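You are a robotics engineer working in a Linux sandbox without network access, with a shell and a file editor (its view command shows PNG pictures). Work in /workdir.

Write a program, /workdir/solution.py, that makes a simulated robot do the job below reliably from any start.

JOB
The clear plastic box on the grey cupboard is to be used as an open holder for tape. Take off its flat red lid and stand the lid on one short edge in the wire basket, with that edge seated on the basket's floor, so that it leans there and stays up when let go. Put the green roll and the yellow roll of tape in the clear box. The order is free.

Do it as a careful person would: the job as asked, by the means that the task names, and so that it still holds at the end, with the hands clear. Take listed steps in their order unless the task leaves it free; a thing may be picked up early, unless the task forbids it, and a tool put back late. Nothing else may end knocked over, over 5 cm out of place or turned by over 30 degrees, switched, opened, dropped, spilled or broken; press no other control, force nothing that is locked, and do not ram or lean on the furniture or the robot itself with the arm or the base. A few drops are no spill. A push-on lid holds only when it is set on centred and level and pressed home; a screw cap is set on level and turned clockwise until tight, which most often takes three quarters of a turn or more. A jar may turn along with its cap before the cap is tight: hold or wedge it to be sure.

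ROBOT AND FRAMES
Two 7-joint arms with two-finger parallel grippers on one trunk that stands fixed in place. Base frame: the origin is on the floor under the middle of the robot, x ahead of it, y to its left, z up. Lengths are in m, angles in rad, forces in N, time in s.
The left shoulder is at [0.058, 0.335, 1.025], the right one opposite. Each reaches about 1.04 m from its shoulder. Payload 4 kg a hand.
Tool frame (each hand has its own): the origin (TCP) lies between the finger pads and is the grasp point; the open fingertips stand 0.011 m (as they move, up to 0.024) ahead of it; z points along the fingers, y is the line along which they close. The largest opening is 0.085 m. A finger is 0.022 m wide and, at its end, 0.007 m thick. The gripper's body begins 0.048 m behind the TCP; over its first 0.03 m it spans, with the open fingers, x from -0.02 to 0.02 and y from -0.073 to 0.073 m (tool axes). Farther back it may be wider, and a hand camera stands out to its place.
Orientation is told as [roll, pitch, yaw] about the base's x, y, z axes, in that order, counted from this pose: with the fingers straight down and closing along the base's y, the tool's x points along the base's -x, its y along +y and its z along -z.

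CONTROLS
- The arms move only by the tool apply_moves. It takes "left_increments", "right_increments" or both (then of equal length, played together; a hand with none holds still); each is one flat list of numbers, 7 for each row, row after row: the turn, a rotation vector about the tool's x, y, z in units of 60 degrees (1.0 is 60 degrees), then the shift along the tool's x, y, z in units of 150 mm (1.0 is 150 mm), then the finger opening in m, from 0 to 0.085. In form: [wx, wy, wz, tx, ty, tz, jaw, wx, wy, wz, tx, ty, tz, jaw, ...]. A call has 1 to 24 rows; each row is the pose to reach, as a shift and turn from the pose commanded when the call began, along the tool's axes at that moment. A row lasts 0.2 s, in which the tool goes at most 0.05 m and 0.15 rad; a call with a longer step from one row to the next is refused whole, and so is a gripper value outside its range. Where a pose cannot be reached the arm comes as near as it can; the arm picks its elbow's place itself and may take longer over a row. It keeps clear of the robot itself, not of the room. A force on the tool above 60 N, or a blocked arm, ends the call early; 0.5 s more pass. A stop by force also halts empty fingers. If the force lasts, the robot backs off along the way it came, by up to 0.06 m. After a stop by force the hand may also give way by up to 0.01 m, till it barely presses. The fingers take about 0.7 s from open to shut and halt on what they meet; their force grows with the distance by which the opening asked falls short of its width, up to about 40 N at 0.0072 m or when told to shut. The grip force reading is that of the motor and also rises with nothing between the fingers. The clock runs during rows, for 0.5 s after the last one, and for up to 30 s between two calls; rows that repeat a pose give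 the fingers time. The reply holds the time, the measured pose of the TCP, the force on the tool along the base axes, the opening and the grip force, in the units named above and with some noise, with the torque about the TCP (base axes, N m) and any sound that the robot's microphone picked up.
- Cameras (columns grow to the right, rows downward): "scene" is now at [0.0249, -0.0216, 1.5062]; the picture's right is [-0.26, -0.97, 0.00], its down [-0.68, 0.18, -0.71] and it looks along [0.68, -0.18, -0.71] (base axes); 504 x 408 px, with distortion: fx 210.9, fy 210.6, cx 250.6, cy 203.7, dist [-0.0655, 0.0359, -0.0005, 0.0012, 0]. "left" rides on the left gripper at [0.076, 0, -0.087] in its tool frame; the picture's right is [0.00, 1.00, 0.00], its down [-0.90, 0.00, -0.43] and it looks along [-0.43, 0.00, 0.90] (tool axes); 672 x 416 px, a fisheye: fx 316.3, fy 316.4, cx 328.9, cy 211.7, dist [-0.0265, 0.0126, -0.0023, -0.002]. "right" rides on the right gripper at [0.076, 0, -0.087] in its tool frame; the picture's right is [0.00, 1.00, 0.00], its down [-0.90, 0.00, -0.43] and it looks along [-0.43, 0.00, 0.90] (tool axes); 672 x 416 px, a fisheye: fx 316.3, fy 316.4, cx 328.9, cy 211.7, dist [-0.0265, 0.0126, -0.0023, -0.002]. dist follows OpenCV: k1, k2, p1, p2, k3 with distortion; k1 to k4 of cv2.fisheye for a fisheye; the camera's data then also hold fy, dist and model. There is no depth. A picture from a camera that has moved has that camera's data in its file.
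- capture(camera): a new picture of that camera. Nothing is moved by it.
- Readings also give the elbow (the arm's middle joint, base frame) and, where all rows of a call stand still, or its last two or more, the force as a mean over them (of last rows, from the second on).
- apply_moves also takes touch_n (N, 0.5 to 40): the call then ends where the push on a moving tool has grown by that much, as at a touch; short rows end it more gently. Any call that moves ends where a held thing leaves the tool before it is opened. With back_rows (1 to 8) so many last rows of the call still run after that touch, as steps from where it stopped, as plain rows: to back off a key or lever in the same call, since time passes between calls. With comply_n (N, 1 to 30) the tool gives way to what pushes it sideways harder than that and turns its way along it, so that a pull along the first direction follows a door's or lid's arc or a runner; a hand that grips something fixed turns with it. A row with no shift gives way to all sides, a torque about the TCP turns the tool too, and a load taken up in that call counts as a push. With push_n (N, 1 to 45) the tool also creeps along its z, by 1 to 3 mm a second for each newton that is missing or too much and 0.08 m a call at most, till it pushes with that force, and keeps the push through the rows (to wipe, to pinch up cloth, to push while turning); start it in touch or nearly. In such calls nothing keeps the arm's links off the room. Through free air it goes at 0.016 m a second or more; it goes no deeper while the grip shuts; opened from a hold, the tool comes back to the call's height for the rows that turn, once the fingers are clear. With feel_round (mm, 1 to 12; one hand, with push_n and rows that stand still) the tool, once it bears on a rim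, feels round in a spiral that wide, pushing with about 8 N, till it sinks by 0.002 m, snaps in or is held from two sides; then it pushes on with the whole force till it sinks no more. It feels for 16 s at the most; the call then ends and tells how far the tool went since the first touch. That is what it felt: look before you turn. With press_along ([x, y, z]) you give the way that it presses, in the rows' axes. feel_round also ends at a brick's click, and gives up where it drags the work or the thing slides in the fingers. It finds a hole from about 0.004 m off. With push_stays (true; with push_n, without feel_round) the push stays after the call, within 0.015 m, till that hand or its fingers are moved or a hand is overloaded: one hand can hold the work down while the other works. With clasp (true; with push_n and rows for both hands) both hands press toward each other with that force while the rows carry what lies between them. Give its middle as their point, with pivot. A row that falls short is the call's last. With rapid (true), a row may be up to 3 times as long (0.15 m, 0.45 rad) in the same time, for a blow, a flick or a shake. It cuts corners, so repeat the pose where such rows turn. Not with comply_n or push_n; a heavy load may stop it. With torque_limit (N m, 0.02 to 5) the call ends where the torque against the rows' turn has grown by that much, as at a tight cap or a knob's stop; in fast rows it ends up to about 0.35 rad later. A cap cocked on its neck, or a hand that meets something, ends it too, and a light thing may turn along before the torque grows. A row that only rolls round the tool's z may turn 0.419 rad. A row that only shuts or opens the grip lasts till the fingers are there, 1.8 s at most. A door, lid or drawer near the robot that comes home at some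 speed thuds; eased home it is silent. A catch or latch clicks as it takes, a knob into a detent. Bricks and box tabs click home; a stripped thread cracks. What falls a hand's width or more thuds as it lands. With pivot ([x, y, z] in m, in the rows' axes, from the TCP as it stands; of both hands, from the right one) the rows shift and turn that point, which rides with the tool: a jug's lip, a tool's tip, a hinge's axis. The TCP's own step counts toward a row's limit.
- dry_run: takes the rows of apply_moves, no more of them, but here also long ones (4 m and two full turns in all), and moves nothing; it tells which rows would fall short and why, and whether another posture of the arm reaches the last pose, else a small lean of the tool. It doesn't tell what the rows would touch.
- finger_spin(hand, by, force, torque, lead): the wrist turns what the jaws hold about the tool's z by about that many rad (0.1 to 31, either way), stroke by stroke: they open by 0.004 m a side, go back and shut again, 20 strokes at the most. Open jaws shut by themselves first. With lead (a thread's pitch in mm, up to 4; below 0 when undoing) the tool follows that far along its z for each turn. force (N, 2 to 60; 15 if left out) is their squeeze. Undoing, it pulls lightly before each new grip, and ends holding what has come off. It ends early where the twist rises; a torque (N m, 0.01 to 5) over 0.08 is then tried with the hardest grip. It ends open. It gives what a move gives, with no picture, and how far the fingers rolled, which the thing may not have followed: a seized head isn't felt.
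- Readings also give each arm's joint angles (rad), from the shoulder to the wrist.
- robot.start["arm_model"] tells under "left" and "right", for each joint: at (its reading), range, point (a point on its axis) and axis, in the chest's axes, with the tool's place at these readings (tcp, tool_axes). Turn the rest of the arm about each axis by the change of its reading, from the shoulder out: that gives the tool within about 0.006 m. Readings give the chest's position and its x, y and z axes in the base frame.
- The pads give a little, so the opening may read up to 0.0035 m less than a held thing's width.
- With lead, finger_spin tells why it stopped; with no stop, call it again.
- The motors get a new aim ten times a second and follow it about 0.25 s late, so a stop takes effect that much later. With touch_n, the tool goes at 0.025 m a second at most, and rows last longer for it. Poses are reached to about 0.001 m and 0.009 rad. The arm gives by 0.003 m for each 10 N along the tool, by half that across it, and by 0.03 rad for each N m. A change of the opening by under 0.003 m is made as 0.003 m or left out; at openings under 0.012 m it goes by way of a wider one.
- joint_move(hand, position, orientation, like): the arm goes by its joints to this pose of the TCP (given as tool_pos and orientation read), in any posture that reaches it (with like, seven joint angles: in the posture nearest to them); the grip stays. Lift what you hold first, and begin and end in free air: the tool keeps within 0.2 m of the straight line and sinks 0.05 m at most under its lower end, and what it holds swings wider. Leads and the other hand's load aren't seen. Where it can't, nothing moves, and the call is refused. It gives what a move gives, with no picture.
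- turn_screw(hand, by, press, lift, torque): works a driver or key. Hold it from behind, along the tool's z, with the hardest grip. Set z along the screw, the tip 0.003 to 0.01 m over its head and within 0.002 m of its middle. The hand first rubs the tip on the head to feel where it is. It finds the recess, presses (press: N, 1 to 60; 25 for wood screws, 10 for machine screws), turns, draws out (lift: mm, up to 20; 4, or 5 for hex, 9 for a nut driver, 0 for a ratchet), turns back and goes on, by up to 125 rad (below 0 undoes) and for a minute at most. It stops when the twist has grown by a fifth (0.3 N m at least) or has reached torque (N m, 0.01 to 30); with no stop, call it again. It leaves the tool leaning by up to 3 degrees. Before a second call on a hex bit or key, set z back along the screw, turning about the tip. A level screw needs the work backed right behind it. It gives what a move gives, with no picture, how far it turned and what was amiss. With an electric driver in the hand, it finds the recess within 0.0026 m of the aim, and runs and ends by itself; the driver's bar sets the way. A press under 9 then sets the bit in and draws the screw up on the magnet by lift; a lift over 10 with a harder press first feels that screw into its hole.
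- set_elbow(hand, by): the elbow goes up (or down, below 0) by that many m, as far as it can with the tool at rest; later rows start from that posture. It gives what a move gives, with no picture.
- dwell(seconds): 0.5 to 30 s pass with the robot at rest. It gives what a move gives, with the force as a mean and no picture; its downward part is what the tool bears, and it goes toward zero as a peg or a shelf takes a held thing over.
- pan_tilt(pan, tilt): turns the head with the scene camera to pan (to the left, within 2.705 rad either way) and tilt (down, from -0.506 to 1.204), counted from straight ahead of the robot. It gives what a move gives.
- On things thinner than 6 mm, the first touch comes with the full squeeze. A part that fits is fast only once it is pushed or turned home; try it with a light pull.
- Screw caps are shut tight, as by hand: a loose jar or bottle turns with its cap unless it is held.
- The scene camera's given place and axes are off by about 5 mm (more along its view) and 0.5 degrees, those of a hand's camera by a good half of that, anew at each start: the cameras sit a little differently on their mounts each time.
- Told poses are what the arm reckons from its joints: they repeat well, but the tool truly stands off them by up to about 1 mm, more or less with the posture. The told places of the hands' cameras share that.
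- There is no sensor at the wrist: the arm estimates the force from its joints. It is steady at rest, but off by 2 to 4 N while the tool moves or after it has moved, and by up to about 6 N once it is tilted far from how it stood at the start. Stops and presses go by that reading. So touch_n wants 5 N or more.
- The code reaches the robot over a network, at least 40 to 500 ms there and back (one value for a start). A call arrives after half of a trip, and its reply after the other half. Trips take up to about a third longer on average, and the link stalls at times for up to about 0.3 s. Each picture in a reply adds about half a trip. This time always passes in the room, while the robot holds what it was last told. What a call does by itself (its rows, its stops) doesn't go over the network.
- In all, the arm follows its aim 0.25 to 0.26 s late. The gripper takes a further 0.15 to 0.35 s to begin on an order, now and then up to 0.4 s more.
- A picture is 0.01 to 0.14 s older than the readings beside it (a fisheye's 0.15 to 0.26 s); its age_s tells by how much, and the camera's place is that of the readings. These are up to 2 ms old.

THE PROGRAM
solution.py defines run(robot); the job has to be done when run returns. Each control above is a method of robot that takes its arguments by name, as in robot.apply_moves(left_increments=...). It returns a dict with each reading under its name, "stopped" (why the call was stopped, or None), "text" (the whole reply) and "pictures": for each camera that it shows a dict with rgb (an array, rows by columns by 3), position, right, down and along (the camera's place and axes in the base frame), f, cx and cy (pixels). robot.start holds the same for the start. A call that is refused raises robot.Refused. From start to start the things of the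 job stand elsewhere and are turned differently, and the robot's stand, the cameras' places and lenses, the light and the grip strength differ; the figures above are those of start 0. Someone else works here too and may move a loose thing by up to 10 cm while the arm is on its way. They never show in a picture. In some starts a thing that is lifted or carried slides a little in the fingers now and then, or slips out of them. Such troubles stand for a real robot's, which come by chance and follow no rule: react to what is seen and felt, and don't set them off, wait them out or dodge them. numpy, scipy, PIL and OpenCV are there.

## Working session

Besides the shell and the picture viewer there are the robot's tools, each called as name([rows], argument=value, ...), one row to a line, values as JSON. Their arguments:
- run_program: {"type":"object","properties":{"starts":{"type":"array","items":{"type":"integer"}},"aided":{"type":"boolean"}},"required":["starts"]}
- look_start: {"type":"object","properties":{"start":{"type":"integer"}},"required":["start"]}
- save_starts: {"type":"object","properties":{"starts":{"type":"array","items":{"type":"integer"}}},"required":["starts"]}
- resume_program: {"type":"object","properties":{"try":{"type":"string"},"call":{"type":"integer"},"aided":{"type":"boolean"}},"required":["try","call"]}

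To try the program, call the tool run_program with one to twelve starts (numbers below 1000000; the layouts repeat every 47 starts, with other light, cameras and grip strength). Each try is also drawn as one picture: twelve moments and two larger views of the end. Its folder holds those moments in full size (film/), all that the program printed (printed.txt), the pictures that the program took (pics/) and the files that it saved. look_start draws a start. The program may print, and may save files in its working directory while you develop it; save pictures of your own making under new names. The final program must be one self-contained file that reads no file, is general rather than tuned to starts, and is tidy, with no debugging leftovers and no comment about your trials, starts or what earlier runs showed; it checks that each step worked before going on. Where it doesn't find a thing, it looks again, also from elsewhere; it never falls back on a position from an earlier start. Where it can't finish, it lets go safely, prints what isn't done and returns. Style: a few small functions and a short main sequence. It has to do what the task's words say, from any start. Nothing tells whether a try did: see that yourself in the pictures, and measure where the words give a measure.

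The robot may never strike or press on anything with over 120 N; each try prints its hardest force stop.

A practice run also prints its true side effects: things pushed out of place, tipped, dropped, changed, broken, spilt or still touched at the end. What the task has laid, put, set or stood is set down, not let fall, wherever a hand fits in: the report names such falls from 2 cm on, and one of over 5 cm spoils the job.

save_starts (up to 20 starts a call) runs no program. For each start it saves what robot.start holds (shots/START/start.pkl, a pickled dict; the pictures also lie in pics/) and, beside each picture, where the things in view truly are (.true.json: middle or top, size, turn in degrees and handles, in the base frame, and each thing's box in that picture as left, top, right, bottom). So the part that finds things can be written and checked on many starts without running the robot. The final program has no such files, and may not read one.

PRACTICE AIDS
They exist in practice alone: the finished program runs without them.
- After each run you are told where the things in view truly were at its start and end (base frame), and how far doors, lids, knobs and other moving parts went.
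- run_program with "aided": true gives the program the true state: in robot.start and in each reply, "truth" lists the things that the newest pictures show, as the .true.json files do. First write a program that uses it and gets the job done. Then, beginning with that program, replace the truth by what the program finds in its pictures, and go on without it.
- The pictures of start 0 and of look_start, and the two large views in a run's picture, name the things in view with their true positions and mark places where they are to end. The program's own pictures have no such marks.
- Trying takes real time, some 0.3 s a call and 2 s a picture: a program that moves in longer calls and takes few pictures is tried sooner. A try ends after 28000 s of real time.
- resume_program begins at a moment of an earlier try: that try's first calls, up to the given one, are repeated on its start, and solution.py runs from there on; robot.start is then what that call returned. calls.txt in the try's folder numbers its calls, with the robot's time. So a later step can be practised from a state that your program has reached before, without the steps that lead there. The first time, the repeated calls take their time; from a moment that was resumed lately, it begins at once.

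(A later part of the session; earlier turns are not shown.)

```bash
cd /workdir && cat src/g_lid*
```

```text
# ---------------------------------------------------------------- the lid

LID_BALLS = np.array([[x, y, -0.012, 0.018] for x in (-0.072, -0.036, 0, 0.036, 0.072) for y in (-0.032, 0, 0.032)])
BASKET_BALLS = np.array([[0.028, 0, 0.015, 0.045], [-0.028, 0, 0.015, 0.045],
                         [0, 0.018, 0.048, 0.018], [0, -0.018, 0.048, 0.018]])
# The hand comes down behind the box's end and slides in under the lid, which is wider than the fingers open.
HOLD = np.array([shift(x, 0, z) @ aim(0, 20) for x, z in ((-0.105, 0.1), (-0.105, 0.04), (-0.052, 0.022))])
NEARER = shift(-0.03)
PINCHING = hand_balls(0.045)
OVERHANG, PINCH_DEPTH = 0.0106, 0.004  # from the lid's edge to the box's wall, and to the fingertips that peel it
LID_GRIPS = [shift(0.05, side * 0.021, -0.0085) @ aim(-side * (90 + angle), 0, roll) @ shift(z=-tip(0.017))
             for side in (1, -1) for angle in (0, 15, 30, 45) for roll in (90, -90)]
MEETINGS = np.array([shift(x, y, z) @ turn("zy", yaw, roll) for x, y, z, yaw, roll in product(
    (-0.28, -0.2, -0.12, -0.04), (0.04, 0.1, 0.16, 0.3), (0.15, 0.22), range(0, 360, 15), range(0, 360, 45))])

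# The handle halves the basket, so the lid's foot goes into one half and turns to its diagonal on the way down.
# Each stage: the middle of the foot in the basket's frame (mm), then yaw, lean and tilt in the lid's own plane.
# The stages: over the basket, over its rim, inside it, seated, and pressed on.
WAY_IN = np.array([[*stage, 7.5, -10.8] for stage in ((40.2, -12.2, 75, -113), (40.2, -12.2, 40, -113),
                                                      (39.9, -10, 29, -116), (37.5, -13.2, 20, -121), (37.5, -13.2, 16, -121))])
MIRRORED = WAY_IN * [1, -1, 1, -1, 1, -1] + [0, 0, 0, 180, 0, 0]
UPRIGHT = pose((0, 0, 0.085), np.array([[0, 1, 0], [0, 0, 1], [1, 0, 0]]))
WAYS_IN = [np.array([half @ shift(*row[:3] / 1000) @ turn("zxy", *row[3:]) @ UPRIGHT for row in rows])
           for half in HALVES for rows in (WAY_IN, MIRRORED)]


def blocks_hold(scene, colour, margin=0.006):
    holds = scene["box"] @ np.vstack([HOLD, NEARER @ HOLD])
    return clearance(holds, hand_balls(OPEN), {colour: scene[colour]}).min() < margin


def pinch(along):
    """The tool's pose on the lid's long edge, with the lower fingertip just under the skirt."""
    return shift(along, 0.049 - PINCH_DEPTH, -0.0085) @ aim(-90, 0, -90) @ shift(z=-tip(0.017))


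def plans_to_open(scene):
    """Ways to peel the lid off: cost, how the held box is tipped on its far edge to give the left hand room, the grip."""
    holds = scene["box"] @ HOLD
    if reaches("right", holds).all() and clearance(holds, hand_balls(OPEN), scene, "lid", "box", *ROLLS).min() > 0.004:
        for angle, along in product(range(12, 37, 3), (-0.025, 0)):
            tipped, grip = shift(0, -0.038) @ turn("x", angle) @ shift(0, 0.038), pinch(along)
            tools = scene["box"] @ tipped @ LID_ON_BOX @ np.array([grip @ shift(z=-0.03), grip])
            if reaches("left", tools).all() and clearance(tools, hand_balls(0.03), scene, "lid", "box").min() > 0.006:
                return [(0.02 * angle + strain("right", holds).max() + strain("left", tools).max(), tipped, grip)]
    return []


def place_for_box(scene, home):
    """Where the opened box is set down: a little nearer if it is so far off that a hand hardly gets into it."""
    nearer = scene["box"] @ NEARER
    far = min(norm(scene["box"][:2, 3] - SHOULDER[hand][:2]) for hand in HANDS) > 0.8
    free = clearance(nearer @ HOLD, hand_balls(OPEN), scene, "lid", "box").min() > 0.004
    return nearer if far and free and near(nearer, home, 0.04) else scene["box"]


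def check_held(arms, hand):
    require(0.002 < arms.width(hand) < 0.028, "the lid is not between the fingers")


def gauge(arms, hand, grip, pictures, spread=IN_HAND):
    """The pose of the held lid as the pictures show it."""
    check_held(arms, hand)
    lid = follow(pictures, "red", LID, arms.tool(hand) @ inv(grip), spread)
    require(lid is not None, "the lid is not seen in the hand")
    note("gauge", (difference(arms.tool(hand) @ inv(grip), lid) * [1e3, 1e3, 1e3, 57.3, 57.3, 57.3]).round(1))  #D
    arms.hold(hand, LID_BALLS, lid)
    return lid


def touch_box(arms, lid, grip):
    """Touches the held box's wall with the lower fingertip. Returns the lid's felt pose in the right hand's frame."""
    in_hand = inv(arms.tool("right")) @ lid
    arms.move("left", lid @ grip, step=0.004)
    require(arms.feel("left", lid @ grip @ shift(z=0.025), step=0.001, touch_n=6), "the box is not felt")
    ahead = difference(arms.tool("right") @ in_hand @ grip, arms.tool("left"))[2]
    note("EV", "touch%.1f" % (1e3 * ahead))  #D
    arms.move("left", lid @ grip, step=0.004)
    return in_hand @ shift(y=0.7 * np.clip(OVERHANG - PINCH_DEPTH - ahead, -0.004, 0.004))


def peel_off(arms, in_hand, grip):
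    """The left hand pinches the lid's edge and pulls it up until it bears no load.

    A fingertip that reaches too deep catches on the box's flange; then it puts the lid back and takes it less deep.
    """
    depth, pull, popped, unloaded, pinched = 0, 0.028, False, arms.force("left"), arms.tool("left")
    for _ in range(6):
        lid = arms.tool("right") @ in_hand
        low, out, high = (lid @ shift(0, y - depth, z) @ grip for y, z in ((0, 0), (0.002, 0.012), (0.002, pull)))
        if arms.jaw["left"]:
            arms.move("left", low, step=0.004)
            arms.grip("left", 0)
            check_held(arms, "left")
            pinched = arms.tool("left")
        arms.feel("left", out, high, step=0.003)
        popped |= "pop" in arms.readings.get("heard", "")
        note("PEEL", depth, pull, popped, (arms.force("left") - unloaded) @ lid[:3, 2], arms.width("left"))  #D
        if arms.width("left") < 0.012:
            depth += 0.0012
        elif (unloaded - arms.force("left")) @ lid[:3, 2] < 6:
            return arms.move("left", shift(z=0.025) @ high, step=0.005)
        else:
            arms.feel("left", low, step=0.003)
            if not near(arms.tool("left"), pinched, 0.01):
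                continue
            depth, pull = (depth - 0.0012, pull) if popped else (depth - 0.0007, pull + 0.008)
        arms.grip("left", 0.03)
    raise Failed("the lid does not come off")


@contextmanager
def box_tipped(arms, box, tipped, place):
    """The right hand holds the box tipped meanwhile and then sets it down at that place, or back if that failed."""
    arms.move("right", *box @ HOLD[1:], step=0.005, touch_n=15)
    try:
        require(0.07 < arms.grip("right", 0) < 0.083, "the fingers missed the box")
        arms.move("right", box @ tipped @ HOLD[2], step=0.004)
        yield
    except Failed:
        place = box
        arms.draw_back("left")
        raise
    finally:
        arms.feel("right", shift(z=0.003) @ place @ HOLD[2], step=0.004)
        arms.feel("right", place @ HOLD[2], step=0.002, touch_n=8)
        arms.grip("right", OPEN)
        arms.move("right", *place @ HOLD[1::-1], step=0.012)


def take_off_lid(arms, scene, place):
    """The right hand holds the box while the left one peels the lid off. Returns that hand and its grip."""
    tipped, grip = cheapest(plans_to_open(scene), "the box is out of reach")
    arms.travel("right", scene, *scene["box"] @ HOLD)
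    lid = follow(arms.both_pictures(), "red", LID, scene["box"] @ LID_ON_BOX, IN_HAND)
    require(lid is not None and near(box_under(lid), scene["box"], 0.008, 4), "the box is no longer there")
    box = box_under(lid)
    lid, place = box @ tipped @ LID_ON_BOX, place @ inv(scene["box"]) @ box
    with box_tipped(arms, box, tipped, place):
        arms.travel("left", scene, lid @ grip @ shift(z=-0.03), lid @ grip, jaw=0.03)
        seen = follow(arms.both_pictures(), "red", LID, lid, IN_HAND)
        require(seen is not None and near(seen, lid, 0.008, 5), "the box slipped")
        note("open", tipped[2, 1], grip[0, 3], "off", difference(lid, seen) * [1e3, 1e3, 1e3, 57.3, 57.3, 57.3])  #D
        peel_off(arms, touch_box(arms, lid, grip), grip)
        scene["box"] = place
        del scene["lid"]
    return "left", inv(gauge(arms, "left", grip, arms.both_pictures(), LOOSE)) @ arms.tool("left")


def loose_lid_grips():
    """Grips on a loose lid, across its edge or on its skirt: a cost and the tool's poses on the way there."""
    places = ((0.01, 0.049, 0), (0.04, 0.049, 0), (0.068, 0.046, 25), (0.078, 0.038, 50), (0.078, 0.038, 85))
    pinches = ((0, 0.006, 0.025), (0, 0.006, 0.012), (15, 0.005, 0.015), (30, 0.006, 0.01), (0, 0.006, 0.006),
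               (20, 0.003, 0.006), (32, 0.003, 0.006), (42, 0.003, 0.005))
    for half, end, (x, y, yaw), roll in product(HALVES, (1, -1), places, (90, -90)):
        edge = half @ shift(end * x, y, -0.0085) @ turn("z", -end * yaw)
        cost = 10 * x + yaw / 100
        for side, (pitch, under, depth) in product((pose(), turn("y", 180)), pinches):
            tool = shift(z=-0.0085 - under) @ aim(-90, pitch) @ shift(0.015, 0, -tip(0.03)) @ turn("z", roll)
            way = [shift(y=0.012) @ tool @ BACK, shift(y=0.012) @ tool, shift(y=-depth) @ tool]
            yield cost + pitch / 50 - 40 * depth, edge @ side @ np.array(way)
        for tilt in range(-66, 67, 22):
            tool = edge @ shift(0, -0.001, 0.0025 - abs(tilt) / 6000) @ turn("yz", tilt, roll + 90) @ shift(z=-tip(0))
            yield cost + abs(tilt) / 50, np.array([tool @ BACK, tool])


def plans_to_pick(scene, *ignored):
    """Ways to take up the lid where it lies: cost, hand and the tool's poses in the lid's frame."""
    for hand, (cost, way) in product(HANDS, loose_lid_grips()):
        tools, balls = np.array([*scene["lid"] @ way, HOVER @ scene["lid"] @ way[-1]]), hand_balls(0.03)
        room = clearance(tools, balls, scene, "lid", *ignored).min()
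        if room > 0.001 and clearance(tools, balls, {"room": scene["room"]}).min() > 0.005 and reaches(hand, tools).all():
            yield cost + strain(hand, tools).max() - 100 * min(room, 0.012), hand, way


def on_table(lid):
    """The lid's pose, made level if it lies about flat on the cupboard."""
    rests = [flat(lid[:3, 3], heading(lid[:, 0])) @ rest for rest in (shift(z=0.0265), FLIP)]
    return next((rest for rest in rests if near(lid, rest, 0.007, 4)), lid)


def pick_lid(arms, scene, tries=3):
    """Takes up a lid that has slipped out of the fingers, after a closer look. Returns the hand and its grip."""
    before, (hand, way) = scene["lid"], cheapest(plans_to_pick(scene), "the fallen lid is out of reach")
    note("EV pick", hand, way[-1][:3, 3].round(3), way[-1][:3, 2].round(2))  #D
    arms.rest(OTHER[hand], scene)
    arms.travel(hand, scene, hover(hand, before @ way[0]), *before @ way, jaw=0.03)
    look_at(arms, scene, OTHER[hand], before[:3, 3] + [0, 0, 0.03], 0.3)
    lid = follow(arms.both_pictures(), "red", LID, before, ANYHOW)
    require(lid is not None and tries, "the fallen lid is no longer there")
    scene["lid"] = on_table(lid)
    if not near(scene["lid"], before, 0.008, 5):
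        return pick_lid(arms, scene, tries - 1)
    tools = scene["lid"] @ way
    arms.feel(hand, *tools, step=0.005, touch_n=8)
    arms.grip(hand, 0)
    check_held(arms, hand)
    del scene["lid"]
    arms.move(hand, HOVER @ tools[-1], step=0.005)
    return hand, inv(gauge(arms, hand, way[-1], arms.both_pictures(), ANYHOW)) @ arms.tool(hand)


def plans_to_stand(scene, holder="left", held=None):
    """Ways to stand the lid in the basket: cost, hand, grip and the lid's way in. Handovers add to the cost."""
    grips = [(0.6 * (hand == holder), hand, grip) for hand, grip in product(HANDS, LID_GRIPS)]
    if held is not None and any(near(held, grip, 0.015, 15) for grip in LID_GRIPS):
        grips.append((-3, holder, held))
    for (cost, hand, grip), way in product(grips, WAYS_IN):
        tools = scene["basket"] @ way @ grip
        tools = np.array([*tools, tools[-1] @ BACK])
        if norm(to_wrist(hand, tools), axis=1).max() < REACH and reaches(hand, tools).all():
            room = clearance(tools, hand_balls(0.06), scene, "lid").min()
            beside = clearance(scene["basket"] @ way[-1:], LID_BALLS, scene, "lid", "basket", "room")[0]
            cost += strain(hand, tools).max() - 40 * min(room, 0.03) - 40 * min(beside, 0.015) - 0.5 * tools[-1, 2, 0]
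            if room > (0.004 if grip is held else 0.008):
                yield cost, hand, grip, way


def can_take(scene, hand, tools, margin):
    """For each pose on the held lid, whether that hand gets there."""
    able = reaches(hand, tools) & reaches(hand, tools @ BACK)
    for back in (np.eye(4), BACK):
        able[able] = clearance(tools[able] @ back, PINCHING, scene) > margin
    return able


def way_out(hand, lid, grip):
    """The poses by which a hand draws back from its grip on the lid and rises over it."""
    return [lid @ grip @ BACK, lifted(hand, lid @ grip @ BACK, lid[2, 3] + 0.085)]


def gets_away(hand, lid, grip, other_grip):
    """Whether a hand's way out is clear of the lid and of the arm that holds it."""
    swept = arm_balls(hand, inverse(hand, path(way_out(hand, lid, grip)[::-1], 0.025)))
    holder = arm_balls(OTHER[hand], inverse(OTHER[hand], lid @ other_grip[None]))
    return apart(swept, holder) > 0.012 and apart(swept, placed(LID_BALLS, lid)) > 0.004


def meetings(scene, giver, now, grip, wanted):
    """For each wanted grip of the other hand, the cheapest handover: cost, lid's pose, giver's grip, taker's grip."""
    taker, lids = OTHER[giver], scene["room"] @ MEETINGS
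    lids = lids[can_take(scene, giver, lids @ grip, 0.02)]
    lids = lids[clearance(lids, LID_BALLS, scene) > 0.02]
    ways = difference(now, lids @ grip)
    costs = 2 * norm(ways[:, :3], axis=1) + norm(ways[:, 3:], axis=1) + strain(giver, lids @ grip)
    costs += np.maximum(apply(inv(scene["room"]), lids[:, :3, 3]) - [0, 0.1, 0.15], 0) @ [0, 6, 5]
    for new, twist in product(wanted, HALVES):
        gap, tools = apart(placed(PINCHING, twist @ new), placed(PINCHING, grip)), lids @ twist @ new
        able = np.flatnonzero(gap > 0.012 and can_take(scene, taker, tools, 0.025))
        total = costs + strain(taker, tools) - 40 * min(gap, 0.02)
        for i in able[total[able].argsort()][:30]:
            if gets_away(taker, lids[i], twist @ new, grip) and gets_away(giver, lids[i], grip, twist @ new):
                yield total[i], lids[i] @ twist, twist @ grip, new
                break


def plans_to_hand_over(scene, giver, now, grip, hand, wanted):
    """Next handovers on the way to that hand and grip; a hand changes its own grip by way of the other one."""
    if giver != hand:
        return meetings(scene, giver, now, grip, [wanted])
    return [(cost + 0.7 * back[0], lid, old, new) for cost, lid, old, new in meetings(scene, giver, now, grip, LID_GRIPS)
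            for back in meetings(scene, OTHER[giver], lid @ new, new, [wanted])]


def hand_over(arms, scene, giver, plans, later):
    """Passes the lid to the other hand, which is to take it through the later poses. Returns its holder and grip."""
    taker, (lid, grip, new) = OTHER[giver], cheapest(plans, "the lid cannot change hands")
    note("handover", apply(inv(scene["room"]), lid[:3, 3]), lid[:3, 0], lid[:3, 2])  #D
    arms.carry(giver, scene, lid @ grip)
    arms.travel(taker, scene, *way_out(taker, lid, new)[::-1], *(stage @ new for stage in (lid, *later)))
    lid = gauge(arms, giver, grip, arms.both_pictures(), LOOSE)
    grip = inv(lid) @ arms.tool(giver)
    if apart(placed(PINCHING, new), placed(PINCHING, grip)) < 0.007 or not can_take(scene, taker, lid @ new[None], 0.008):
        note("EV replan")  #D
        return giver, grip
    arms.grip(taker, 0.045)
    arms.move(taker, lid @ new @ BACK, lid @ new, step=0.012)
    arms.grip(taker, 0)
    check_held(arms, taker)
    arms.hold(taker, LID_BALLS, lid)
    arms.grip(giver, 0.045)
    back, high = way_out(giver, lid, grip)
    arms.feel(giver, back, step=0.005, touch_n=15)
    arms.grip(giver, OPEN)
    arms.feel(giver, high)
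    return taker, new


def sight_basket(arms, scene, hand, grip, way):
    """Holds the lid over the basket while the other hand looks at both. Returns the true grip."""
    def liking(view):
        """The view should face the lid, be steep, and pass clear of lid and hand on its way to the basket."""
        balls, ray = placed(np.vstack([load, PINCHING]), arms.tool(hand)), apply(before, [0, 0, 0.03]) - view[:3, 3]
        clear = (norm(np.cross(balls[:, :3] - view[:3, 3], ray / norm(ray)), axis=1) - balls[:, 3]).min()
        return abs(view[:3, 2] @ lids[-1, :3, 2]) - view[2, 2] + 30 * min(clear, 0.04) - 2 * (ray @ across > 0)

    before, load, lids = scene["basket"], arms.load[hand], scene["basket"] @ way
    across = np.cross([0, 0, 1], lids[0, :3, 3] - SHOULDER[hand]) * SENSE[hand][0]
    arms.carry(hand, scene, lifted(hand, lids[0] @ grip, TOP + 0.105, load), *lids @ grip)
    look_at(arms, {**scene, "lid": arms.tool(hand) @ inv(grip)}, OTHER[hand], lids[-1, :3, 3], 0.3, liking)
    pictures = [arms.picture(OTHER[hand]), arms.picture(hand)]
    lid, guess = gauge(arms, hand, grip, pictures), basket_guess(pictures[0], scene["room"])
    basket = best_fit([fit_basket(pictures[0], before[:3, 3], 0.35), fit_basket(pictures[0], guess)], 1.4)
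    require(basket is not None, "the basket is not seen")
    scene["basket"] = basket @ turn("z", 180 * (basket[:, 0] @ before[:, 0] < 0))
    return inv(lid) @ arms.tool(hand)


def stand_lid(arms, scene, hand, grip, way):
    """Seats the lid in the basket and opens the fingers around it. If it does not stay up, it is lifted out again."""
    screen = placed(BASKET_BALLS, scene["basket"])
    arms.move(hand, scene["basket"] @ way[0] @ grip, step=0.005)
    grip = inv(gauge(arms, hand, grip, arms.both_pictures(screen))) @ arms.tool(hand)
    tools = scene["basket"] @ way @ grip
    arms.feel(hand, *tools[:3], step=0.003, touch_n=8)
    if near(arms.tool(hand), tools[2], 0.008):
        arms.feel(hand, *tools[3:], step=0.0008, touch_n=5)
    seated = gauge(arms, hand, grip, arms.both_pictures(screen))
    in_basket("felt", scene["basket"], arms.tool(hand) @ inv(grip))  #D
    in_basket("seen", scene["basket"], seated)  #D
    if seated[2, 3] < TOP + way[3, 2, 3] + 0.0025 and near(seated, scene["basket"] @ way[3], 0.007, 4):
        arms.grip(hand, 0.021, 0.028, 0.038, 0.05, 0.06)
        lid = follow(arms.both_pictures(screen), "red", LID, seated, LOOSE)
        in_basket("open", scene["basket"], lid)  #D
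        if lid is not None and near(lid, seated, 0.009, 6.5):
            scene["lid"] = lid
            with suppress(Failed):
                arms.rest(OTHER[hand], scene)
            arms.move(hand, arms.tool(hand) @ BACK, step=0.008)
            arms.grip(hand, OPEN)
            return True
        arms.grip(hand, 0.04, 0.025, 0)
        arms.hold(hand, LID_BALLS, seated)
    arms.feel(hand, shift(z=0.008) @ arms.tool(hand), tools[0], step=0.005)
    return False


def place_lid(arms, scene, holder, grip):
    """Takes the held lid to the basket, changing hands as needed."""
    for _ in range(10):
        hand, wanted, way = cheapest(plans_to_stand(scene, holder, grip), "the basket is out of reach")
        basket = scene["basket"]
        try:
            arms.rest(OTHER[holder], scene)
            if wanted is grip:
                grip = sight_basket(arms, scene, hand, grip, way)
                usable = any(plan[2] is grip and plan[3] is way for plan in plans_to_stand(scene, hand, grip))
                if usable and near(scene["basket"], basket, 0.008, 5) and stand_lid(arms, scene, hand, grip, way):
                    return
            else:
                plans = plans_to_hand_over(scene, holder, arms.tool(holder), grip, hand, wanted)
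                holder, grip = hand_over(arms, scene, holder, plans, basket @ way if hand != holder else [])
        except Failed as trouble:
            print("Trouble:", trouble)
            note("TROUBLE", trouble)  #D
            check_held(arms, holder)
            arms.let_go(OTHER[holder], scene)
    raise Failed("the lid does not stay up")


# ---------------------------------------------------------------- bringing things into reach

SHOVES = [turn("z", way) @ shift(far) @ turn("z", yaw - way) for far, way, yaw in product(
    (0, 0.018, 0.035), range(0, 360, 45), range(-21, 22, 7)) if far or not way]


def handle_grips():
    """Ways to pinch the bar of the basket's handle: the tool's poses on the way there."""
    for along, yaw, pitch in product((0.012, -0.012), range(0, 360, 10), (25, 32, 40, 50)):
        axes = aim(yaw, pitch)
        roll = np.degrees(np.arctan(axes[1, 1] / (axes[1, 0] + 1e-9)))
        grip = shift(0, along, 0.0585) @ aim(yaw, pitch, roll) @ shift(z=0.012 - tip(0.003))
        yield np.array([grip @ BACK, grip])


def shoved(scene, name, goal):
    """The new poses of a thing that is slid to a goal and of the lid if it rides on it."""
    return {name: goal, "lid": goal @ LID_ON_BOX} if name == "box" and is_closed(scene) else {name: goal}


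def plans_to_shove(scene, name, home, then):
    """Small slides of a thing, near its home, after which there are plans: cost, name, hand, way, opening, goal."""
    ways, opening, size = ([HOLD], OPEN, 1) if name == "box" else (handle_grips(), 0.022, 0.72)
    others = {key: scene[key] for key in scene if key not in shoved(scene, name, home)}
    body = placed(LID_BALLS * [size, size, 0, 1], shift(z=0.02))

    def free(hand, tools):
        return reaches(hand, tools).all() and clearance(tools, hand_balls(opening), others).min() > 0.004

    takes = [(hand, way) for hand, way in product(HANDS, ways) if free(hand, scene[name] @ way)]
    for goal in (scene[name] @ shove for shove in SHOVES if takes):
        if near(goal, home, 0.038, 23) and clearance(goal[None], body, others)[0] > 0:
            costs = [plan[0] for plan in then({**scene, **shoved(scene, name, goal)})]
            effort = norm(difference(home, goal) * [10, 10, 0, 0, 0, 1])
            for hand, way in takes if costs else []:
                if free(hand, goal @ way):
                    yield min(costs) + effort + strain(hand, scene[name] @ way).max(), name, hand, way, opening, goal


def shove(arms, scene, homes, then):
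    """Slides and turns the basket, or else the box, a little so that a step that had no plans gets some."""
    for name in ("basket", "box"):
        plans = list(plans_to_shove(scene, name, homes[name], then))
        if plans:
            break
    name, hand, way, opening, goal = cheapest(plans, "the next thing to take is out of reach")
    note("shove", name, hand, difference(scene[name], goal) * [1e3, 1e3, 1e3, 57.3, 57.3, 57.3])  #D
    tools = scene[name] @ way
    arms.rest(OTHER[hand], scene)
    arms.travel(hand, scene, *tools, *goal @ way[::-1], jaw=opening)
    arms.move(hand, *tools[1:], step=0.005, touch_n=10)
    require(opening - 0.021 < arms.grip(hand, 0) < opening - 0.002, f"the fingers missed the {name}")
    arms.move(hand, shift(z=0.002) @ tools[-1], shift(z=0.002) @ goal @ way[-1], goal @ way[-1], step=0.005, touch_n=15)
    scene.update(shoved(scene, name, goal))
    arms.grip(hand, opening)
    arms.move(hand, *goal @ way[-2::-1], step=0.012)
    arms.rest(hand, scene)
    arms.grip(hand, OPEN)
```

```bash
cd /workdir && ls; ls -d tries/* 2>/dev/null | tail -12; cat dev/tr.sh; cat dev/build.sh; cat dev/wrap.py
```

```text
__pycache__
dev
ls_true.py
m.png
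pics
runs
sheet0.png
sheet12.png
sheet24.png
shots
solution.py
src
start0
#!/bin/bash
sed 's/next_step>//; s/open_box>//; s/>move>feel/>mv/; s/np.float64//g; s/array//g; s/take_off_lid>/tol>/; s/place_lid>/pl>/; s/; the commanded pose is now the measured one//; s/stopped in row/row/' /workdir/runs/$1/trace.txt | { if [ -z "$Q" ]; then sed 's/ q\[[^]]*\]//'; else cat; fi; } | cut -c1-${2:-190}
#!/bin/bash
cd /workdir
if [ "$1" = final ]; then cat src/*.py | grep -v '#D$' > solution.py; else cat src/*.py dev/wrap.py "$@" > solution.py; fi
python -m py_compile solution.py && wc -l solution.py

# ======== dev wrapper
import traceback, pickle, time
np.set_printoptions(suppress=True,linewidth=250,precision=4)
_LOG=open('trace.txt','w'); _PICS=[]; TEST={}
def note(*a): print('#',*[round(float(x),3) if isinstance(x,float) else x for x in a],file=_LOG,flush=True)
def in_basket(tag,basket,lid):
    if lid is None: return note(tag,None)
    L=inv(basket)@lid@inv(UPRIGHT); x=np.r_[L[:3,3]*1e3,Rotation.from_matrix(L[:3,:3]).as_euler('ZXY',degrees=True)]
    if x[0]<0: x=x*[-1,-1,1,1,1,1]+[0,0,0,180,0,0]
    x[3]=(x[3]+180)%360-180
    if x[3]>-90: x=x*[1,-1,1,-1,1,-1]+[0,0,0,-180,0,0]
    note('INBASKET',tag,x.round(1))
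def note_scene(scene,missing):
    r=inv(scene['room']); note('SCENE',' '.join(f"{k}{((r@v)[:3,3]*1e3).round().astype(int).tolist()}y{heading((r@v)[:,0]):.0f}z{v[2,2]:.2f}" for k,v in scene.items() if k!='room'),'missing',missing or '')
class _Proxy:
    def __init__(s,r): s.r=r; s.start=r.start; s.Refused=r.Refused; s.n=0; s.last={}
    def __getattr__(s,name):
        def f(**k):
            s.n+=1; st=traceback.extract_stack(); where='>'.join(x.name for x in st[:-1] if x.filename==st[-1].filename and x.name not in('run','call','<listcomp>','<genexpr>'))
            try: r=getattr(s.r,name)(**k)
            except s.r.Refused as e: print(s.n,name,where,'REFUSED',e,file=_LOG,flush=True); raise
            h=k.get('hand') or k.get('camera') or ('left' if 'left_increments' in k else 'right' if 'right_increments' in k else None)
            o=f"{s.n} t{r.get('t')} {where} {h}"
            if name=='dry_run': o+=' '+r['text']
            elif name=='capture': _PICS.append((s.n,h,r['pictures'][h],r.get('truth'))); o+=f' PIC{len(_PICS)}'
            elif h: o+=f" p{r[h+'_tool_pos']} F{r[h+'_wrist_force']} w{r[h+'_grip_width']} g{r[h+'_gripper_force']} q{np.round(r[h+'_joint angles'],1).tolist()}".replace(', ',',')
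            if 'like' in k and np.abs(np.array(k['like'])-r[h+'_joint angles']).max()>0.5: o+=f" UNLIKE{np.round(k['like'],1).tolist()}"
            if r.get('stopped'): o+=' STOP '+str(r['stopped'])[:160]
            x={a:b for a,b in r.items() if a not in s.start and a not in('truth','taken') and 'mean force' not in a and 'joints allow' not in a and name!='dry_run'}
            if x: o+=' X'+str(x)[:200]
            if name!='dwell' or x: print(o,file=_LOG,flush=True)
            for t in r.get('truth') or []:
                if t['name'] in('lid','store box','wire basket','insulating tape'):
                    v=f"{t['centre']} y{t['yaw']} t{t['tilt']} {t['foot_top_z']}"; L=s.last.setdefault(t['name'],[])
                    w=np.r_[np.array(t['centre'])*1e3,t['yaw']*('tape' not in t['name']),t['tilt']]
                    if all(np.abs(w-o).max()>1.5 for o in L[-3 if 'tape' in t['name'] else -1:]) or (name=='capture' and t['name'] in TEST.get('always',())): print('     =',t['name'],v,file=_LOG,flush=True); L.append(w)
            if r.get('truth'): TEST['truth']={t['name']:t for t in r['truth']}
            return {a:b for a,b in r.items() if a!='truth'}
        return f
_run=run
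def run(robot):
    try: _setup(robot); _run(_Proxy(robot))
    except Exception as e:
        traceback.print_exc(file=_LOG); _LOG.flush(); print('EXC',repr(e)[:200])
    finally: pickle.dump(_PICS,open('pics.pkl','wb')); note('cpu',time.process_time())
def _setup(robot): pickle.dump(dict(robot.start),open('start.pkl','wb'))
def resumed(robot,**jaw):
    a=Arms.__new__(Arms); a.robot=robot; a.readings=robot.start; a.jaw={h:jaw.get(h,OPEN) for h in HANDS}; a.mount={}; a.call('dwell',seconds=1.5); a.ordered={h:a.tool(h) for h in HANDS}; return a
def brief(arms):
    t=TEST['truth']; return ' | '.join(f"{t[k]['centre']} t{t[k]['tilt']} {t[k]['foot_top_z']}" for k in('lid','store box'))+f" FL{arms.readings['left_wrist_force']} FR{arms.readings['right_wrist_force']} w{arms.width('left')}"
```

```bash
cd /workdir && dev/tr.sh 052_start121 200 | grep -E "SCENE|store box|TROUBLE|STOP|open|PEEL|roll plan|EV" | head -60; ls runs/052_start121 | head -20
```

```text
     = store box [0.789, 0.114, 0.83] y51.0 t0 [0.8, 0.861]
# SCENE lid[0, 0, 68]y-0z1.00 box[0, 0, 0]y0z1.00 basket[30, 137, 0]y67z1.00 green[206, 188, 0]y6z1.00 yellow[-207, -35, 0]y50z1.00 missing 
# roll plan yellow right 0.019 -1.0 -1.0 [ 0.    0.    1.   -0.21  0.14 -0.  ]
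27 t59.3 set_aside>move_roll>carry>mv right p[0.5304,0.0531,0.9068] F[1.5,-0.1,1.1] w0.0 g31.1 STOP row 9 (right hand): the held thing left the tool X{'heard': 'thud', 'stopped in row 9 (right hand)':
# TROUBLE the right hand did not get there: row 9 (right hand): the held thing left the tool
# SCENE lid[0, 1, 68]y0z1.00 box[0, 1, 0]y0z1.00 basket[30, 138, 0]y67z1.00 green[206, 189, 0]y1z1.00 yellow[-212, 159, 0]y-38z1.00 missing 
     = store box [0.796, 0.109, 0.839] y51.0 t15 [0.798, 0.88]
# open 0.259 -0.025 off [ 1.5885 -0.3392 -0.7133 -0.2207  0.1442 -0.2614]
     = store box [0.798, 0.107, 0.839] y51.0 t15 [0.798, 0.879]
66 t139.3 tol>touch_box>feel left p[0.7449,0.117,0.88] F[-6.3,1.3,0.6] w0.0304 g0.0 STOP row 10 (left hand): the force on the tool changed by as much as was asked; the commanded pose now lies on the r
     = store box [0.802, 0.103, 0.839] y50.0 t15 [0.798, 0.88]
# EV touch8.1
# PEEL 0 0.028 True -1.265 0.017
72 t151.4 tol>box_tipped>feel right p[0.7556,0.074,0.8253] F[-0.2,-2.8,0.1] w0.0273 g1.1 STOP row 6 (right hand): the held thing left the tool X{'stopped in row 6 (right hand)': 'the held thing left t
     = store box [0.817, 0.144, 0.845] y52.0 t12 [0.798, 0.891]
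     = store box [0.822, 0.143, 0.843] y56.0 t10 [0.798, 0.887]
     = store box [0.833, 0.125, 0.844] y72.0 t12 [0.798, 0.89]
     = store box [0.832, 0.125, 0.83] y71.0 t0 [0.8, 0.861]
85 t174.0 pl>hand_over>carry>mv left p[0.6492,0.1127,0.9412] F[-2.9,-0.6,-1.7] w0.0 g29.9 STOP row 7 (left hand): the held thing left the tool X{'heard': 'thud', 'stopped in row 7 (left hand)': 'the h
# TROUBLE the left hand did not get there: row 7 (left hand): the held thing left the tool
# TROUBLE the lid is not between the fingers
# SCENE box[34, -24, 0]y20z1.00 basket[29, 137, 0]y67z1.00 green[206, 188, 0]y-38z1.00 yellow[-214, 162, 0]y-35z1.00 lid[-167, 54, 27]y-26z1.00 missing 
# EV pick left [0.01  0.055 0.005] [ 0.   -0.85 -0.53]
# EV elbow43
# INBASKET open [  38.5  -13.6   18.6 -121.3    9.    -9.7]
# SCENE box[35, -22, 0]y20z1.00 basket[30, 138, 0]y67z1.00 green[206, 188, 0]y1z1.00 yellow[-214, 162, 0]y-36z1.00 lid[12, 110, 101]y153z0.14 missing 
# roll plan green left 0.019 -0.961 -0.961 [ 0.    -0.     1.     0.036 -0.     0.004]
# EV b5
# SCENE box[35, -22, 0]y20z1.00 basket[30, 138, 0]y67z1.00 yellow[-214, 162, 0]y40z1.00 lid[11, 109, 102]y150z0.15 green[71, -16, 0]y19z1.00 missing 
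# roll plan yellow left 0.019 -0.99 -0.956 [-0.1045  0.1384  0.9848 -0.036  -0.      0.0094]
# EV b6
     = store box [0.83, 0.124, 0.83] y71.0 t0 [0.8, 0.861]
     = store box [0.829, 0.122, 0.83] y71.0 t0 [0.8, 0.861]
# SCENE box[30, -22, 0]y20z1.00 basket[30, 138, 0]y67z1.00 lid[12, 109, 102]y150z0.15 green[69, -15, 0]y18z1.00 yellow[-5, -39, 0]y17z1.00 missing 
calls.txt
film
film.png
pics
pics.pkl
printed.txt
solution.py
start.pkl
trace.txt
```

```bash
cd /workdir && dev/tr.sh 052_start102 200 | grep -E "SCENE|store box|tape|TROUBLE|STOP|roll plan|EV" | tail -30
```

```text
     = store box [0.838, 0.06, 0.83] y50.0 t0 [0.8, 0.861]
     = insulating tape [0.746, 0.166, 0.809] y110.0 t0 [0.8, 0.819]
     = insulating tape [0.813, -0.119, 0.809] y161.0 t0 [0.8, 0.819]
# SCENE lid[0, 0, 68]y-0z1.00 box[0, 0, 0]y-0z1.00 basket[49, -133, 0]y-44z1.00 green[22, 137, 0]y-49z1.00 yellow[-154, -95, 0]y66z1.00 missing 
     = store box [0.844, 0.056, 0.837] y50.0 t12 [0.798, 0.876]
35 t66.3 tol>touch_box>feel left p[0.7877,0.0695,0.8789] F[-1.2,3.6,2.2] w0.0297 g0.1 STOP row 13 (left hand): the force on the tool changed by as much as was asked; the commanded pose now lies on the
     = store box [0.847, 0.053, 0.837] y49.0 t12 [0.798, 0.876]
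# EV touch6.1
     = store box [0.819, 0.038, 0.833] y50.0 t0 [0.802, 0.864]
     = store box [0.82, 0.038, 0.831] y50.0 t0 [0.8, 0.862]
# SCENE box[-31, 2, 0]y0z1.00 basket[49, -135, 0]y-45z1.00 green[22, 137, 0]y82z1.00 yellow[-154, -96, 0]y-36z1.00 lid[27, -106, 101]y45z0.13 missing 
# roll plan green left 0.019 -0.914 -0.895 [-0.309  -0.1324  0.9418  0.036   0.      0.0144]
     = insulating tape [0.746, 0.166, 0.88] y110.0 t1 [0.87, 0.891]
     = insulating tape [0.84, 0.063, 0.905] y108.0 t21 [0.881, 0.929]
# EV b4
     = insulating tape [0.839, 0.058, 0.824] y106.0 t21 [0.8, 0.848]
     = insulating tape [0.813, -0.119, 0.809] y161.0 t0 [0.8, 0.819]
     = insulating tape [0.841, 0.059, 0.813] y99.0 t0 [0.804, 0.823]
# SCENE box[-32, 2, 0]y0z1.00 basket[49, -135, 0]y-45z1.00 yellow[-154, -96, 0]y-48z1.00 lid[28, -106, 101]y45z0.13 green[5, -6, 0]y2z1.00 missing 
# roll plan yellow right 0.019 -0.961 -0.885 [-0.309   0.      0.9511  0.036   0.      0.0326]
     = insulating tape [0.811, -0.118, 0.879] y163.0 t0 [0.869, 0.889]
     = insulating tape [0.834, 0.062, 0.922] y141.0 t19 [0.903, 0.941]
# EV b3
     = insulating tape [0.84, 0.064, 0.842] y142.0 t19 [0.823, 0.861]
     = insulating tape [0.84, 0.06, 0.813] y98.0 t0 [0.804, 0.823]
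     = insulating tape [0.841, 0.064, 0.832] y137.0 t0 [0.823, 0.842]
# SCENE box[-31, 2, 0]y0z1.00 basket[49, -135, 0]y-45z1.00 lid[28, -106, 101]y46z0.13 green[5, -5, 0]y91z1.00 yellow[35, -13, 0]y-27z1.00 missing 
```

```bash
cd /workdir && dev/tr.sh 052_start121 230 | sed -n '/^60 /,/^84 /p'; cat runs/052_start121/printed.txt | tail; grep -l "box_tipped>feel right.*STOP" runs/*/trace.txt
```

```text
Trouble: the right hand did not get there: stopped in row 9 (right hand): the held thing left the tool; the commanded pose is now the measured one
Trouble: the left hand did not get there: stopped in row 7 (left hand): the held thing left the tool; the commanded pose is now the measured one
Trouble: the lid is not between the fingers
The job is done.
runs/049_start32/trace.txt
runs/052_start121/trace.txt
```

```bash
cd /workdir && dev/tr.sh 052_start121 230 | awk '$1==52{p=1} $1==53{p=1} $1==54{p=1} p{print} $1==84{exit}'; echo; dev/tr.sh 049_start32 230 | grep -B6 -A10 "box_tipped>feel right.*STOP"
```

```text
52 t110.6 tol>box_tipped>mv right p[0.7226,0.0326,0.8403] F[-0.8,-2.0,0.1] w0.0848 g0.0
53 t114.0 tol>box_tipped>mv right p[0.7554,0.0749,0.8218] F[-0.8,-4.0,1.0] w0.0853 g0.0
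54 t116.3 tol>box_tipped>grip right p[0.7558,0.074,0.822] F[-0.6,-4.3,1.2] w0.0775 g39.4
55 t118.3 tol>box_tipped>mv right p[0.7615,0.0693,0.8306] F[-1.4,-2.3,-1.2] w0.0775 g39.0
     = store box [0.796, 0.109, 0.839] y51.0 t15 [0.798, 0.88]
     = lid [0.802, 0.104, 0.867] y51.0 t15 [0.846, 0.887]
56 t119.3 tol>travel>rise>mv left p[0.6294,0.2416,1.044] F[-2.7,0.2,-2.3] w0.0853 g0.0
57 t122.7 tol>travel>swing left p[0.7103,0.1442,1.0927] F[-5.6,0.9,-1.5] w0.0853 g0.1
58 t124.7 tol>travel>grip left p[0.7105,0.1443,1.0928] F[-5.6,0.9,-1.8] w0.0304 g0.1
59 t127.1 tol>travel>mv left p[0.7104,0.145,0.8932] F[-3.2,-0.3,-0.4] w0.0304 g0.1
61 tNone tol>both_pictures>picture left PIC8
63 tNone tol>both_pictures>picture right PIC9
# fit follow 0.801 (([0.804 , 0.1045, 0.8747]), (51.4), ([-0.  ,  0.26,  0.97]))
# open 0.259 -0.025 off [ 1.5885 -0.3392 -0.7133 -0.2207  0.1442 -0.2614]
64 t133.2 tol>touch_box>mv left p[0.7329,0.1266,0.8853] F[-5.4,0.1,-2.3] w0.0304 g0.1
65 t136.6 tol>touch_box>feel left p[0.7409,0.1204,0.8826] F[-7.4,2.1,0.6] w0.0304 g0.1
     = store box [0.798, 0.107, 0.839] y51.0 t15 [0.798, 0.879]
     = lid [0.804, 0.102, 0.867] y51.0 t15 [0.846, 0.887]
66 t139.3 tol>touch_box>feel left p[0.7449,0.117,0.88] F[-6.3,1.3,0.6] w0.0304 g0.0 STOP row 10 (left hand): the force on the tool changed by as much as was asked; the commanded pose now lies on the row's line, as far along as the
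     = store box [0.802, 0.103, 0.839] y50.0 t15 [0.798, 0.88]
     = lid [0.808, 0.098, 0.867] y50.0 t15 [0.846, 0.887]
# EV touch8.1
67 t141.1 tol>touch_box>mv left p[0.7333,0.1266,0.8854] F[-3.1,0.0,-1.0] w0.0304 g0.0
68 t142.5 tol>peel_off>mv left p[0.7402,0.1204,0.8855] F[-4.9,0.0,-1.8] w0.0304 g0.0
69 t144.2 tol>peel_off>grip left p[0.7401,0.1208,0.885] F[-3.1,0.0,-1.0] w0.0169 g40.5
70 t147.3 tol>peel_off>feel left p[0.7444,0.1174,0.9126] F[-3.6,1.2,-2.0] w0.0169 g39.9 X{'heard': 'pop'}
     = lid [0.812, 0.094, 0.895] y50.0 t15 [0.874, 0.916]
# PEEL 0 0.028 True -1.265 0.017
71 t149.2 tol>peel_off>mv left p[0.7447,0.1174,0.9379] F[-3.4,0.0,-4.0] w0.0169 g39.9
     = lid [0.812, 0.094, 0.92] y50.0 t15 [0.899, 0.941]
72 t151.4 tol>box_tipped>feel right p[0.7556,0.074,0.8253] F[-0.2,-2.8,0.1] w0.0273 g1.1 STOP row 6 (right hand): the held thing left the tool X{'stopped in row 6 (right hand)': 'the held thing left the tool; the commanded pose is
     = store box [0.817, 0.144, 0.845] y52.0 t12 [0.798, 0.891]
73 t152.6 tol>box_tipped>feel right p[0.7555,0.0738,0.8214] F[-0.9,-2.0,1.0] w0.0 g29.8
     = store box [0.822, 0.143, 0.843] y56.0 t10 [0.798, 0.887]
74 t154.6 tol>box_tipped>grip right p[0.7556,0.074,0.8219] F[-0.6,-1.8,-0.1] w0.0853 g0.0
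     = store box [0.833, 0.125, 0.844] y72.0 t12 [0.798, 0.89]
75 t157.4 tol>box_tipped>mv right p[0.7224,0.0323,0.9002] F[-0.6,-1.3,-1.1] w0.0853 g0.0
     = store box [0.832, 0.125, 0.83] y71.0 t0 [0.8, 0.861]
77 tNone tol>both_pictures>picture left PIC10
79 tNone tol>both_pictures>picture right PIC11
# fit follow 0.908 (([0.8136, 0.0934, 0.9277]), (50.6), ([-0.  ,  0.26,  0.96]))
# gauge [ 0.2  0.8 -0.1  0.1 -0.  -0.2]
80 t163.1 pl>rest>rise>mv right p[0.7224,0.0321,1.0487] F[-1.5,-2.7,-1.4] w0.0853 g0.0
81 t166.7 pl>rest>swing right p[0.6839,-0.2103,1.136] F[0.2,0.0,-0.6] w0.0853 g0.1
82 t170.3 pl>rest>swing right p[0.3703,-0.2558,1.1633] F[0.9,-0.2,-0.1] w0.0853 g0.0
# handover [-0.12  0.04  0.15] [-0.9943 -0.107   0.    ] [0. 0. 1.]
83 t171.4 pl>hand_over>carry>mv left p[0.7447,0.1173,0.9376] F[-4.4,0.3,-1.8] w0.0169 g40.0
84 tNone pl>hand_over>carry>can_go left every row is in reach

37 t76.0 tol>peel_off>grip left p[0.7755,0.0218,0.8798] F[-0.1,0.5,-1.1] w0.0167 g41.6
38 t79.0 tol>peel_off>feel left p[0.7793,0.0189,0.908] F[-1.1,0.8,-2.1] w0.0167 g42.0 X{'heard': 'pop'}
     = lid [0.845, -0.012, 0.894] y44.0 t12 [0.876, 0.912]
# PEEL 0 0.028 True 0.82 0.017
39 t81.0 tol>peel_off>mv left p[0.7796,0.0192,0.9335] F[-1.9,0.2,-3.2] w0.0167 g41.9
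     = lid [0.846, -0.012, 0.919] y44.0 t12 [0.901, 0.938]
40 t83.7 tol>box_tipped>feel right p[0.7706,-0.0553,0.8243] F[0.1,-2.4,1.1] w0.0163 g2.0 STOP row 8 (right hand): the held thing left the tool X{'stopped in row 8 (right hand)': 'the held thing left the tool; the commanded pose is
     = store box [0.84, 0.021, 0.83] y41.0 t0 [0.8, 0.861]
41 t84.9 tol>box_tipped>feel right p[0.7707,-0.0544,0.8217] F[0.5,-2.9,1.0] w0.0 g31.3
42 t86.8 tol>box_tipped>grip right p[0.7706,-0.0544,0.8216] F[0.6,-2.8,1.1] w0.0851 g0.0
43 t89.6 tol>box_tipped>mv right p[0.7321,-0.0918,0.8994] F[0.1,-3.0,1.9] w0.0851 g0.2
45 tNone tol>both_pictures>picture left PIC7
47 tNone tol>both_pictures>picture right PIC8
# fit follow 0.943 (([ 0.8455, -0.0121,  0.9266]), (44.2), ([-0.  ,  0.23,  0.97]))
# gauge [ 0.8  1.3 -0.7  1.4  0.   0.2]
48 t95.3 pl>rest>rise>mv right p[0.7323,-0.0919,1.0495] F[0.2,-2.4,0.9] w0.0851 g0.1
49 t99.0 pl>rest>swing right p[0.6797,-0.3159,1.1326] F[0.5,-0.8,0.3] w0.0851 g0.0
```

```bash
cd /workdir && ls -lt dev | head -80; ls dev/*.md dev/*.txt 2>/dev/null
```

```text
total 344
drwxr-xr-x 2 agent agent 4096 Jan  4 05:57 src_052
-rw-r--r-- 1 agent agent 1288 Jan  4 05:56 t19.py
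-rw-r--r-- 1 agent agent  136 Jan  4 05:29 t18.py
-rw-r--r-- 1 agent agent 2638 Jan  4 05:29 t2.py
-rw-r--r-- 1 agent agent 1368 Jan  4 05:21 t17.py
-rw-r--r-- 1 agent agent  347 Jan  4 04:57 x7.py
-rw-r--r-- 1 agent agent  985 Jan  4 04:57 t16.py
-rw-r--r-- 1 agent agent 1677 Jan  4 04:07 t15.py
drwxr-xr-x 2 agent agent 4096 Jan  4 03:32 src_047b
-rw-r--r-- 1 agent agent  507 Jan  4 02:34 t14.py
-rw-r--r-- 1 agent agent 1333 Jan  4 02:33 t13.py
-rw-r--r-- 1 agent agent 1011 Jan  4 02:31 x6.py
-rw-r--r-- 1 agent agent  883 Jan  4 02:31 t12.py
drwxr-xr-x 2 agent agent 4096 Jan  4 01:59 src_044
-rw-r--r-- 1 agent agent  937 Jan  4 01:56 t11.py
-rw-r--r-- 1 agent agent 1670 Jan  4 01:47 sum.py
-rw-r--r-- 1 agent agent   41 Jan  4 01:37 x5.py
-rw-r--r-- 1 agent agent  804 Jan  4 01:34 t10.py
-rw-r--r-- 1 agent agent 1259 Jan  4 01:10 t9.py
drwxr-xr-x 2 agent agent 4096 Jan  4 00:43 src_040
-rw-r--r-- 1 agent agent  780 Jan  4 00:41 t8.py
-rw-r--r-- 1 agent agent  832 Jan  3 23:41 t7.py
-rw-r--r-- 1 agent agent 2571 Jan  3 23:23 x4.py
-rw-r--r-- 1 agent agent 3859 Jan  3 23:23 wrap.py
-rw-r--r-- 1 agent agent  662 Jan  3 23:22 v1.py
-rwxr-xr-x 1 agent agent  322 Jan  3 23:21 tr.sh
-rw-r--r-- 1 agent agent  442 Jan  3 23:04 t6.py
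-rw-r--r-- 1 agent agent  359 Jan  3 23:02 ed.py
-rw-r--r-- 1 agent agent 1153 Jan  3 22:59 env.py
-rwxr-xr-x 1 agent agent  224 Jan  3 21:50 cases.sh
-rw-r--r-- 1 agent agent 3012 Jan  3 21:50 x3.py
-rw-r--r-- 1 agent agent  186 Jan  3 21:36 mounts.py
-rw-r--r-- 1 agent agent 5399 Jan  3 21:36 ways.py
-rw-r--r-- 1 agent agent 1428 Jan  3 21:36 paths2.py
-rw-r--r-- 1 agent agent 2446 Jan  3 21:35 t5.py
-rw-r--r-- 1 agent agent 2877 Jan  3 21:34 t4.py
-rw-r--r-- 1 agent agent  523 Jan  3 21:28 x2.py
-rw-r--r-- 1 agent agent 1944 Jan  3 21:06 x1.py
-rwxr-xr-x 1 agent agent  201 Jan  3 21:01 build.sh
-rw-r--r-- 1 agent agent  836 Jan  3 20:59 t3.py
-rw-r--r-- 1 agent agent  750 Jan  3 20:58 t1.py
-rw-r--r-- 1 agent agent  606 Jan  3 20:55 e31.py
-rw-r--r-- 1 agent agent 1180 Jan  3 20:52 layouts.py
-rw-r--r-- 1 agent agent  617 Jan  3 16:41 t_bk.py
-rw-r--r-- 1 agent agent 1496 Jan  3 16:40 t_pad.py
-rw-r--r-- 1 agent agent 1359 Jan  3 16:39 t_model.py
-rw-r--r-- 1 agent agent 1110 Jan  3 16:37 draw.py
-rw-r--r-- 1 agent agent 1303 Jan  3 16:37 t_cal.py
-rw-r--r-- 1 agent agent  512 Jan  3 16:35 data.py
-rw-r--r-- 1 agent agent 1093 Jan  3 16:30 e30.py
-rw-r--r-- 1 agent agent 1645 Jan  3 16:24 grid2.py
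-rw-r--r-- 1 agent agent 2061 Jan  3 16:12 e22.py
-rw-r--r-- 1 agent agent 1008 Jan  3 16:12 path.py
-rw-r--r-- 1 agent agent 1437 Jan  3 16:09 srch2.py
-rw-r--r-- 1 agent agent 1147 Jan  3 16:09 srch.py
-rw-r--r-- 1 agent agent 5051 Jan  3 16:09 dyn.py
-rw-r--r-- 1 agent agent  995 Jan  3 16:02 e21.py
-rw-r--r-- 1 agent agent  499 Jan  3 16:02 e20.py
-rw-r--r-- 1 agent agent 2821 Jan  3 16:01 fit2.py
-rw-r--r-- 1 agent agent 1409 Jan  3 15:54 e19.py
-rw-r--r-- 1 agent agent 6174 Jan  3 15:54 lib0.py
-rw-r--r-- 1 agent agent 1324 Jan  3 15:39 e18.py
-rw-r--r-- 1 agent agent 1580 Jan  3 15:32 e17.py
-rw-r--r-- 1 agent agent 1761 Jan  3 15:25 e16.py
-rw-r--r-- 1 agent agent 1697 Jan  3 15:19 e15.py
-rw-r--r-- 1 agent agent 1845 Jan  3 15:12 e14.py
-rw-r--r-- 1 agent agent 1888 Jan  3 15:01 e13.py
-rw-r--r-- 1 agent agent  945 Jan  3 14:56 e12.py
-rw-r--r-- 1 agent agent  866 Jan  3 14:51 e11.py
-rw-r--r-- 1 agent agent  817 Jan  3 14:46 e10.py
-rwxr-xr-x 1 agent agent  182 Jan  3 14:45 pr.sh
-rw-r--r-- 1 agent agent  816 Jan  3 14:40 e9.py
-rw-r--r-- 1 agent agent 1147 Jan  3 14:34 e8.py
-rw-r--r-- 1 agent agent 1988 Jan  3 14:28 e7.py
-rw-r--r-- 1 agent agent 2947 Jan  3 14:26 fit.py
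-rw-r--r-- 1 agent agent  757 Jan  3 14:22 e6.py
-rw-r--r-- 1 agent agent 1248 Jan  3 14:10 e5.py
-rw-r--r-- 1 agent agent  814 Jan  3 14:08 e4.py
-rw-r--r-- 1 agent agent 1089 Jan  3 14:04 e3.py
```

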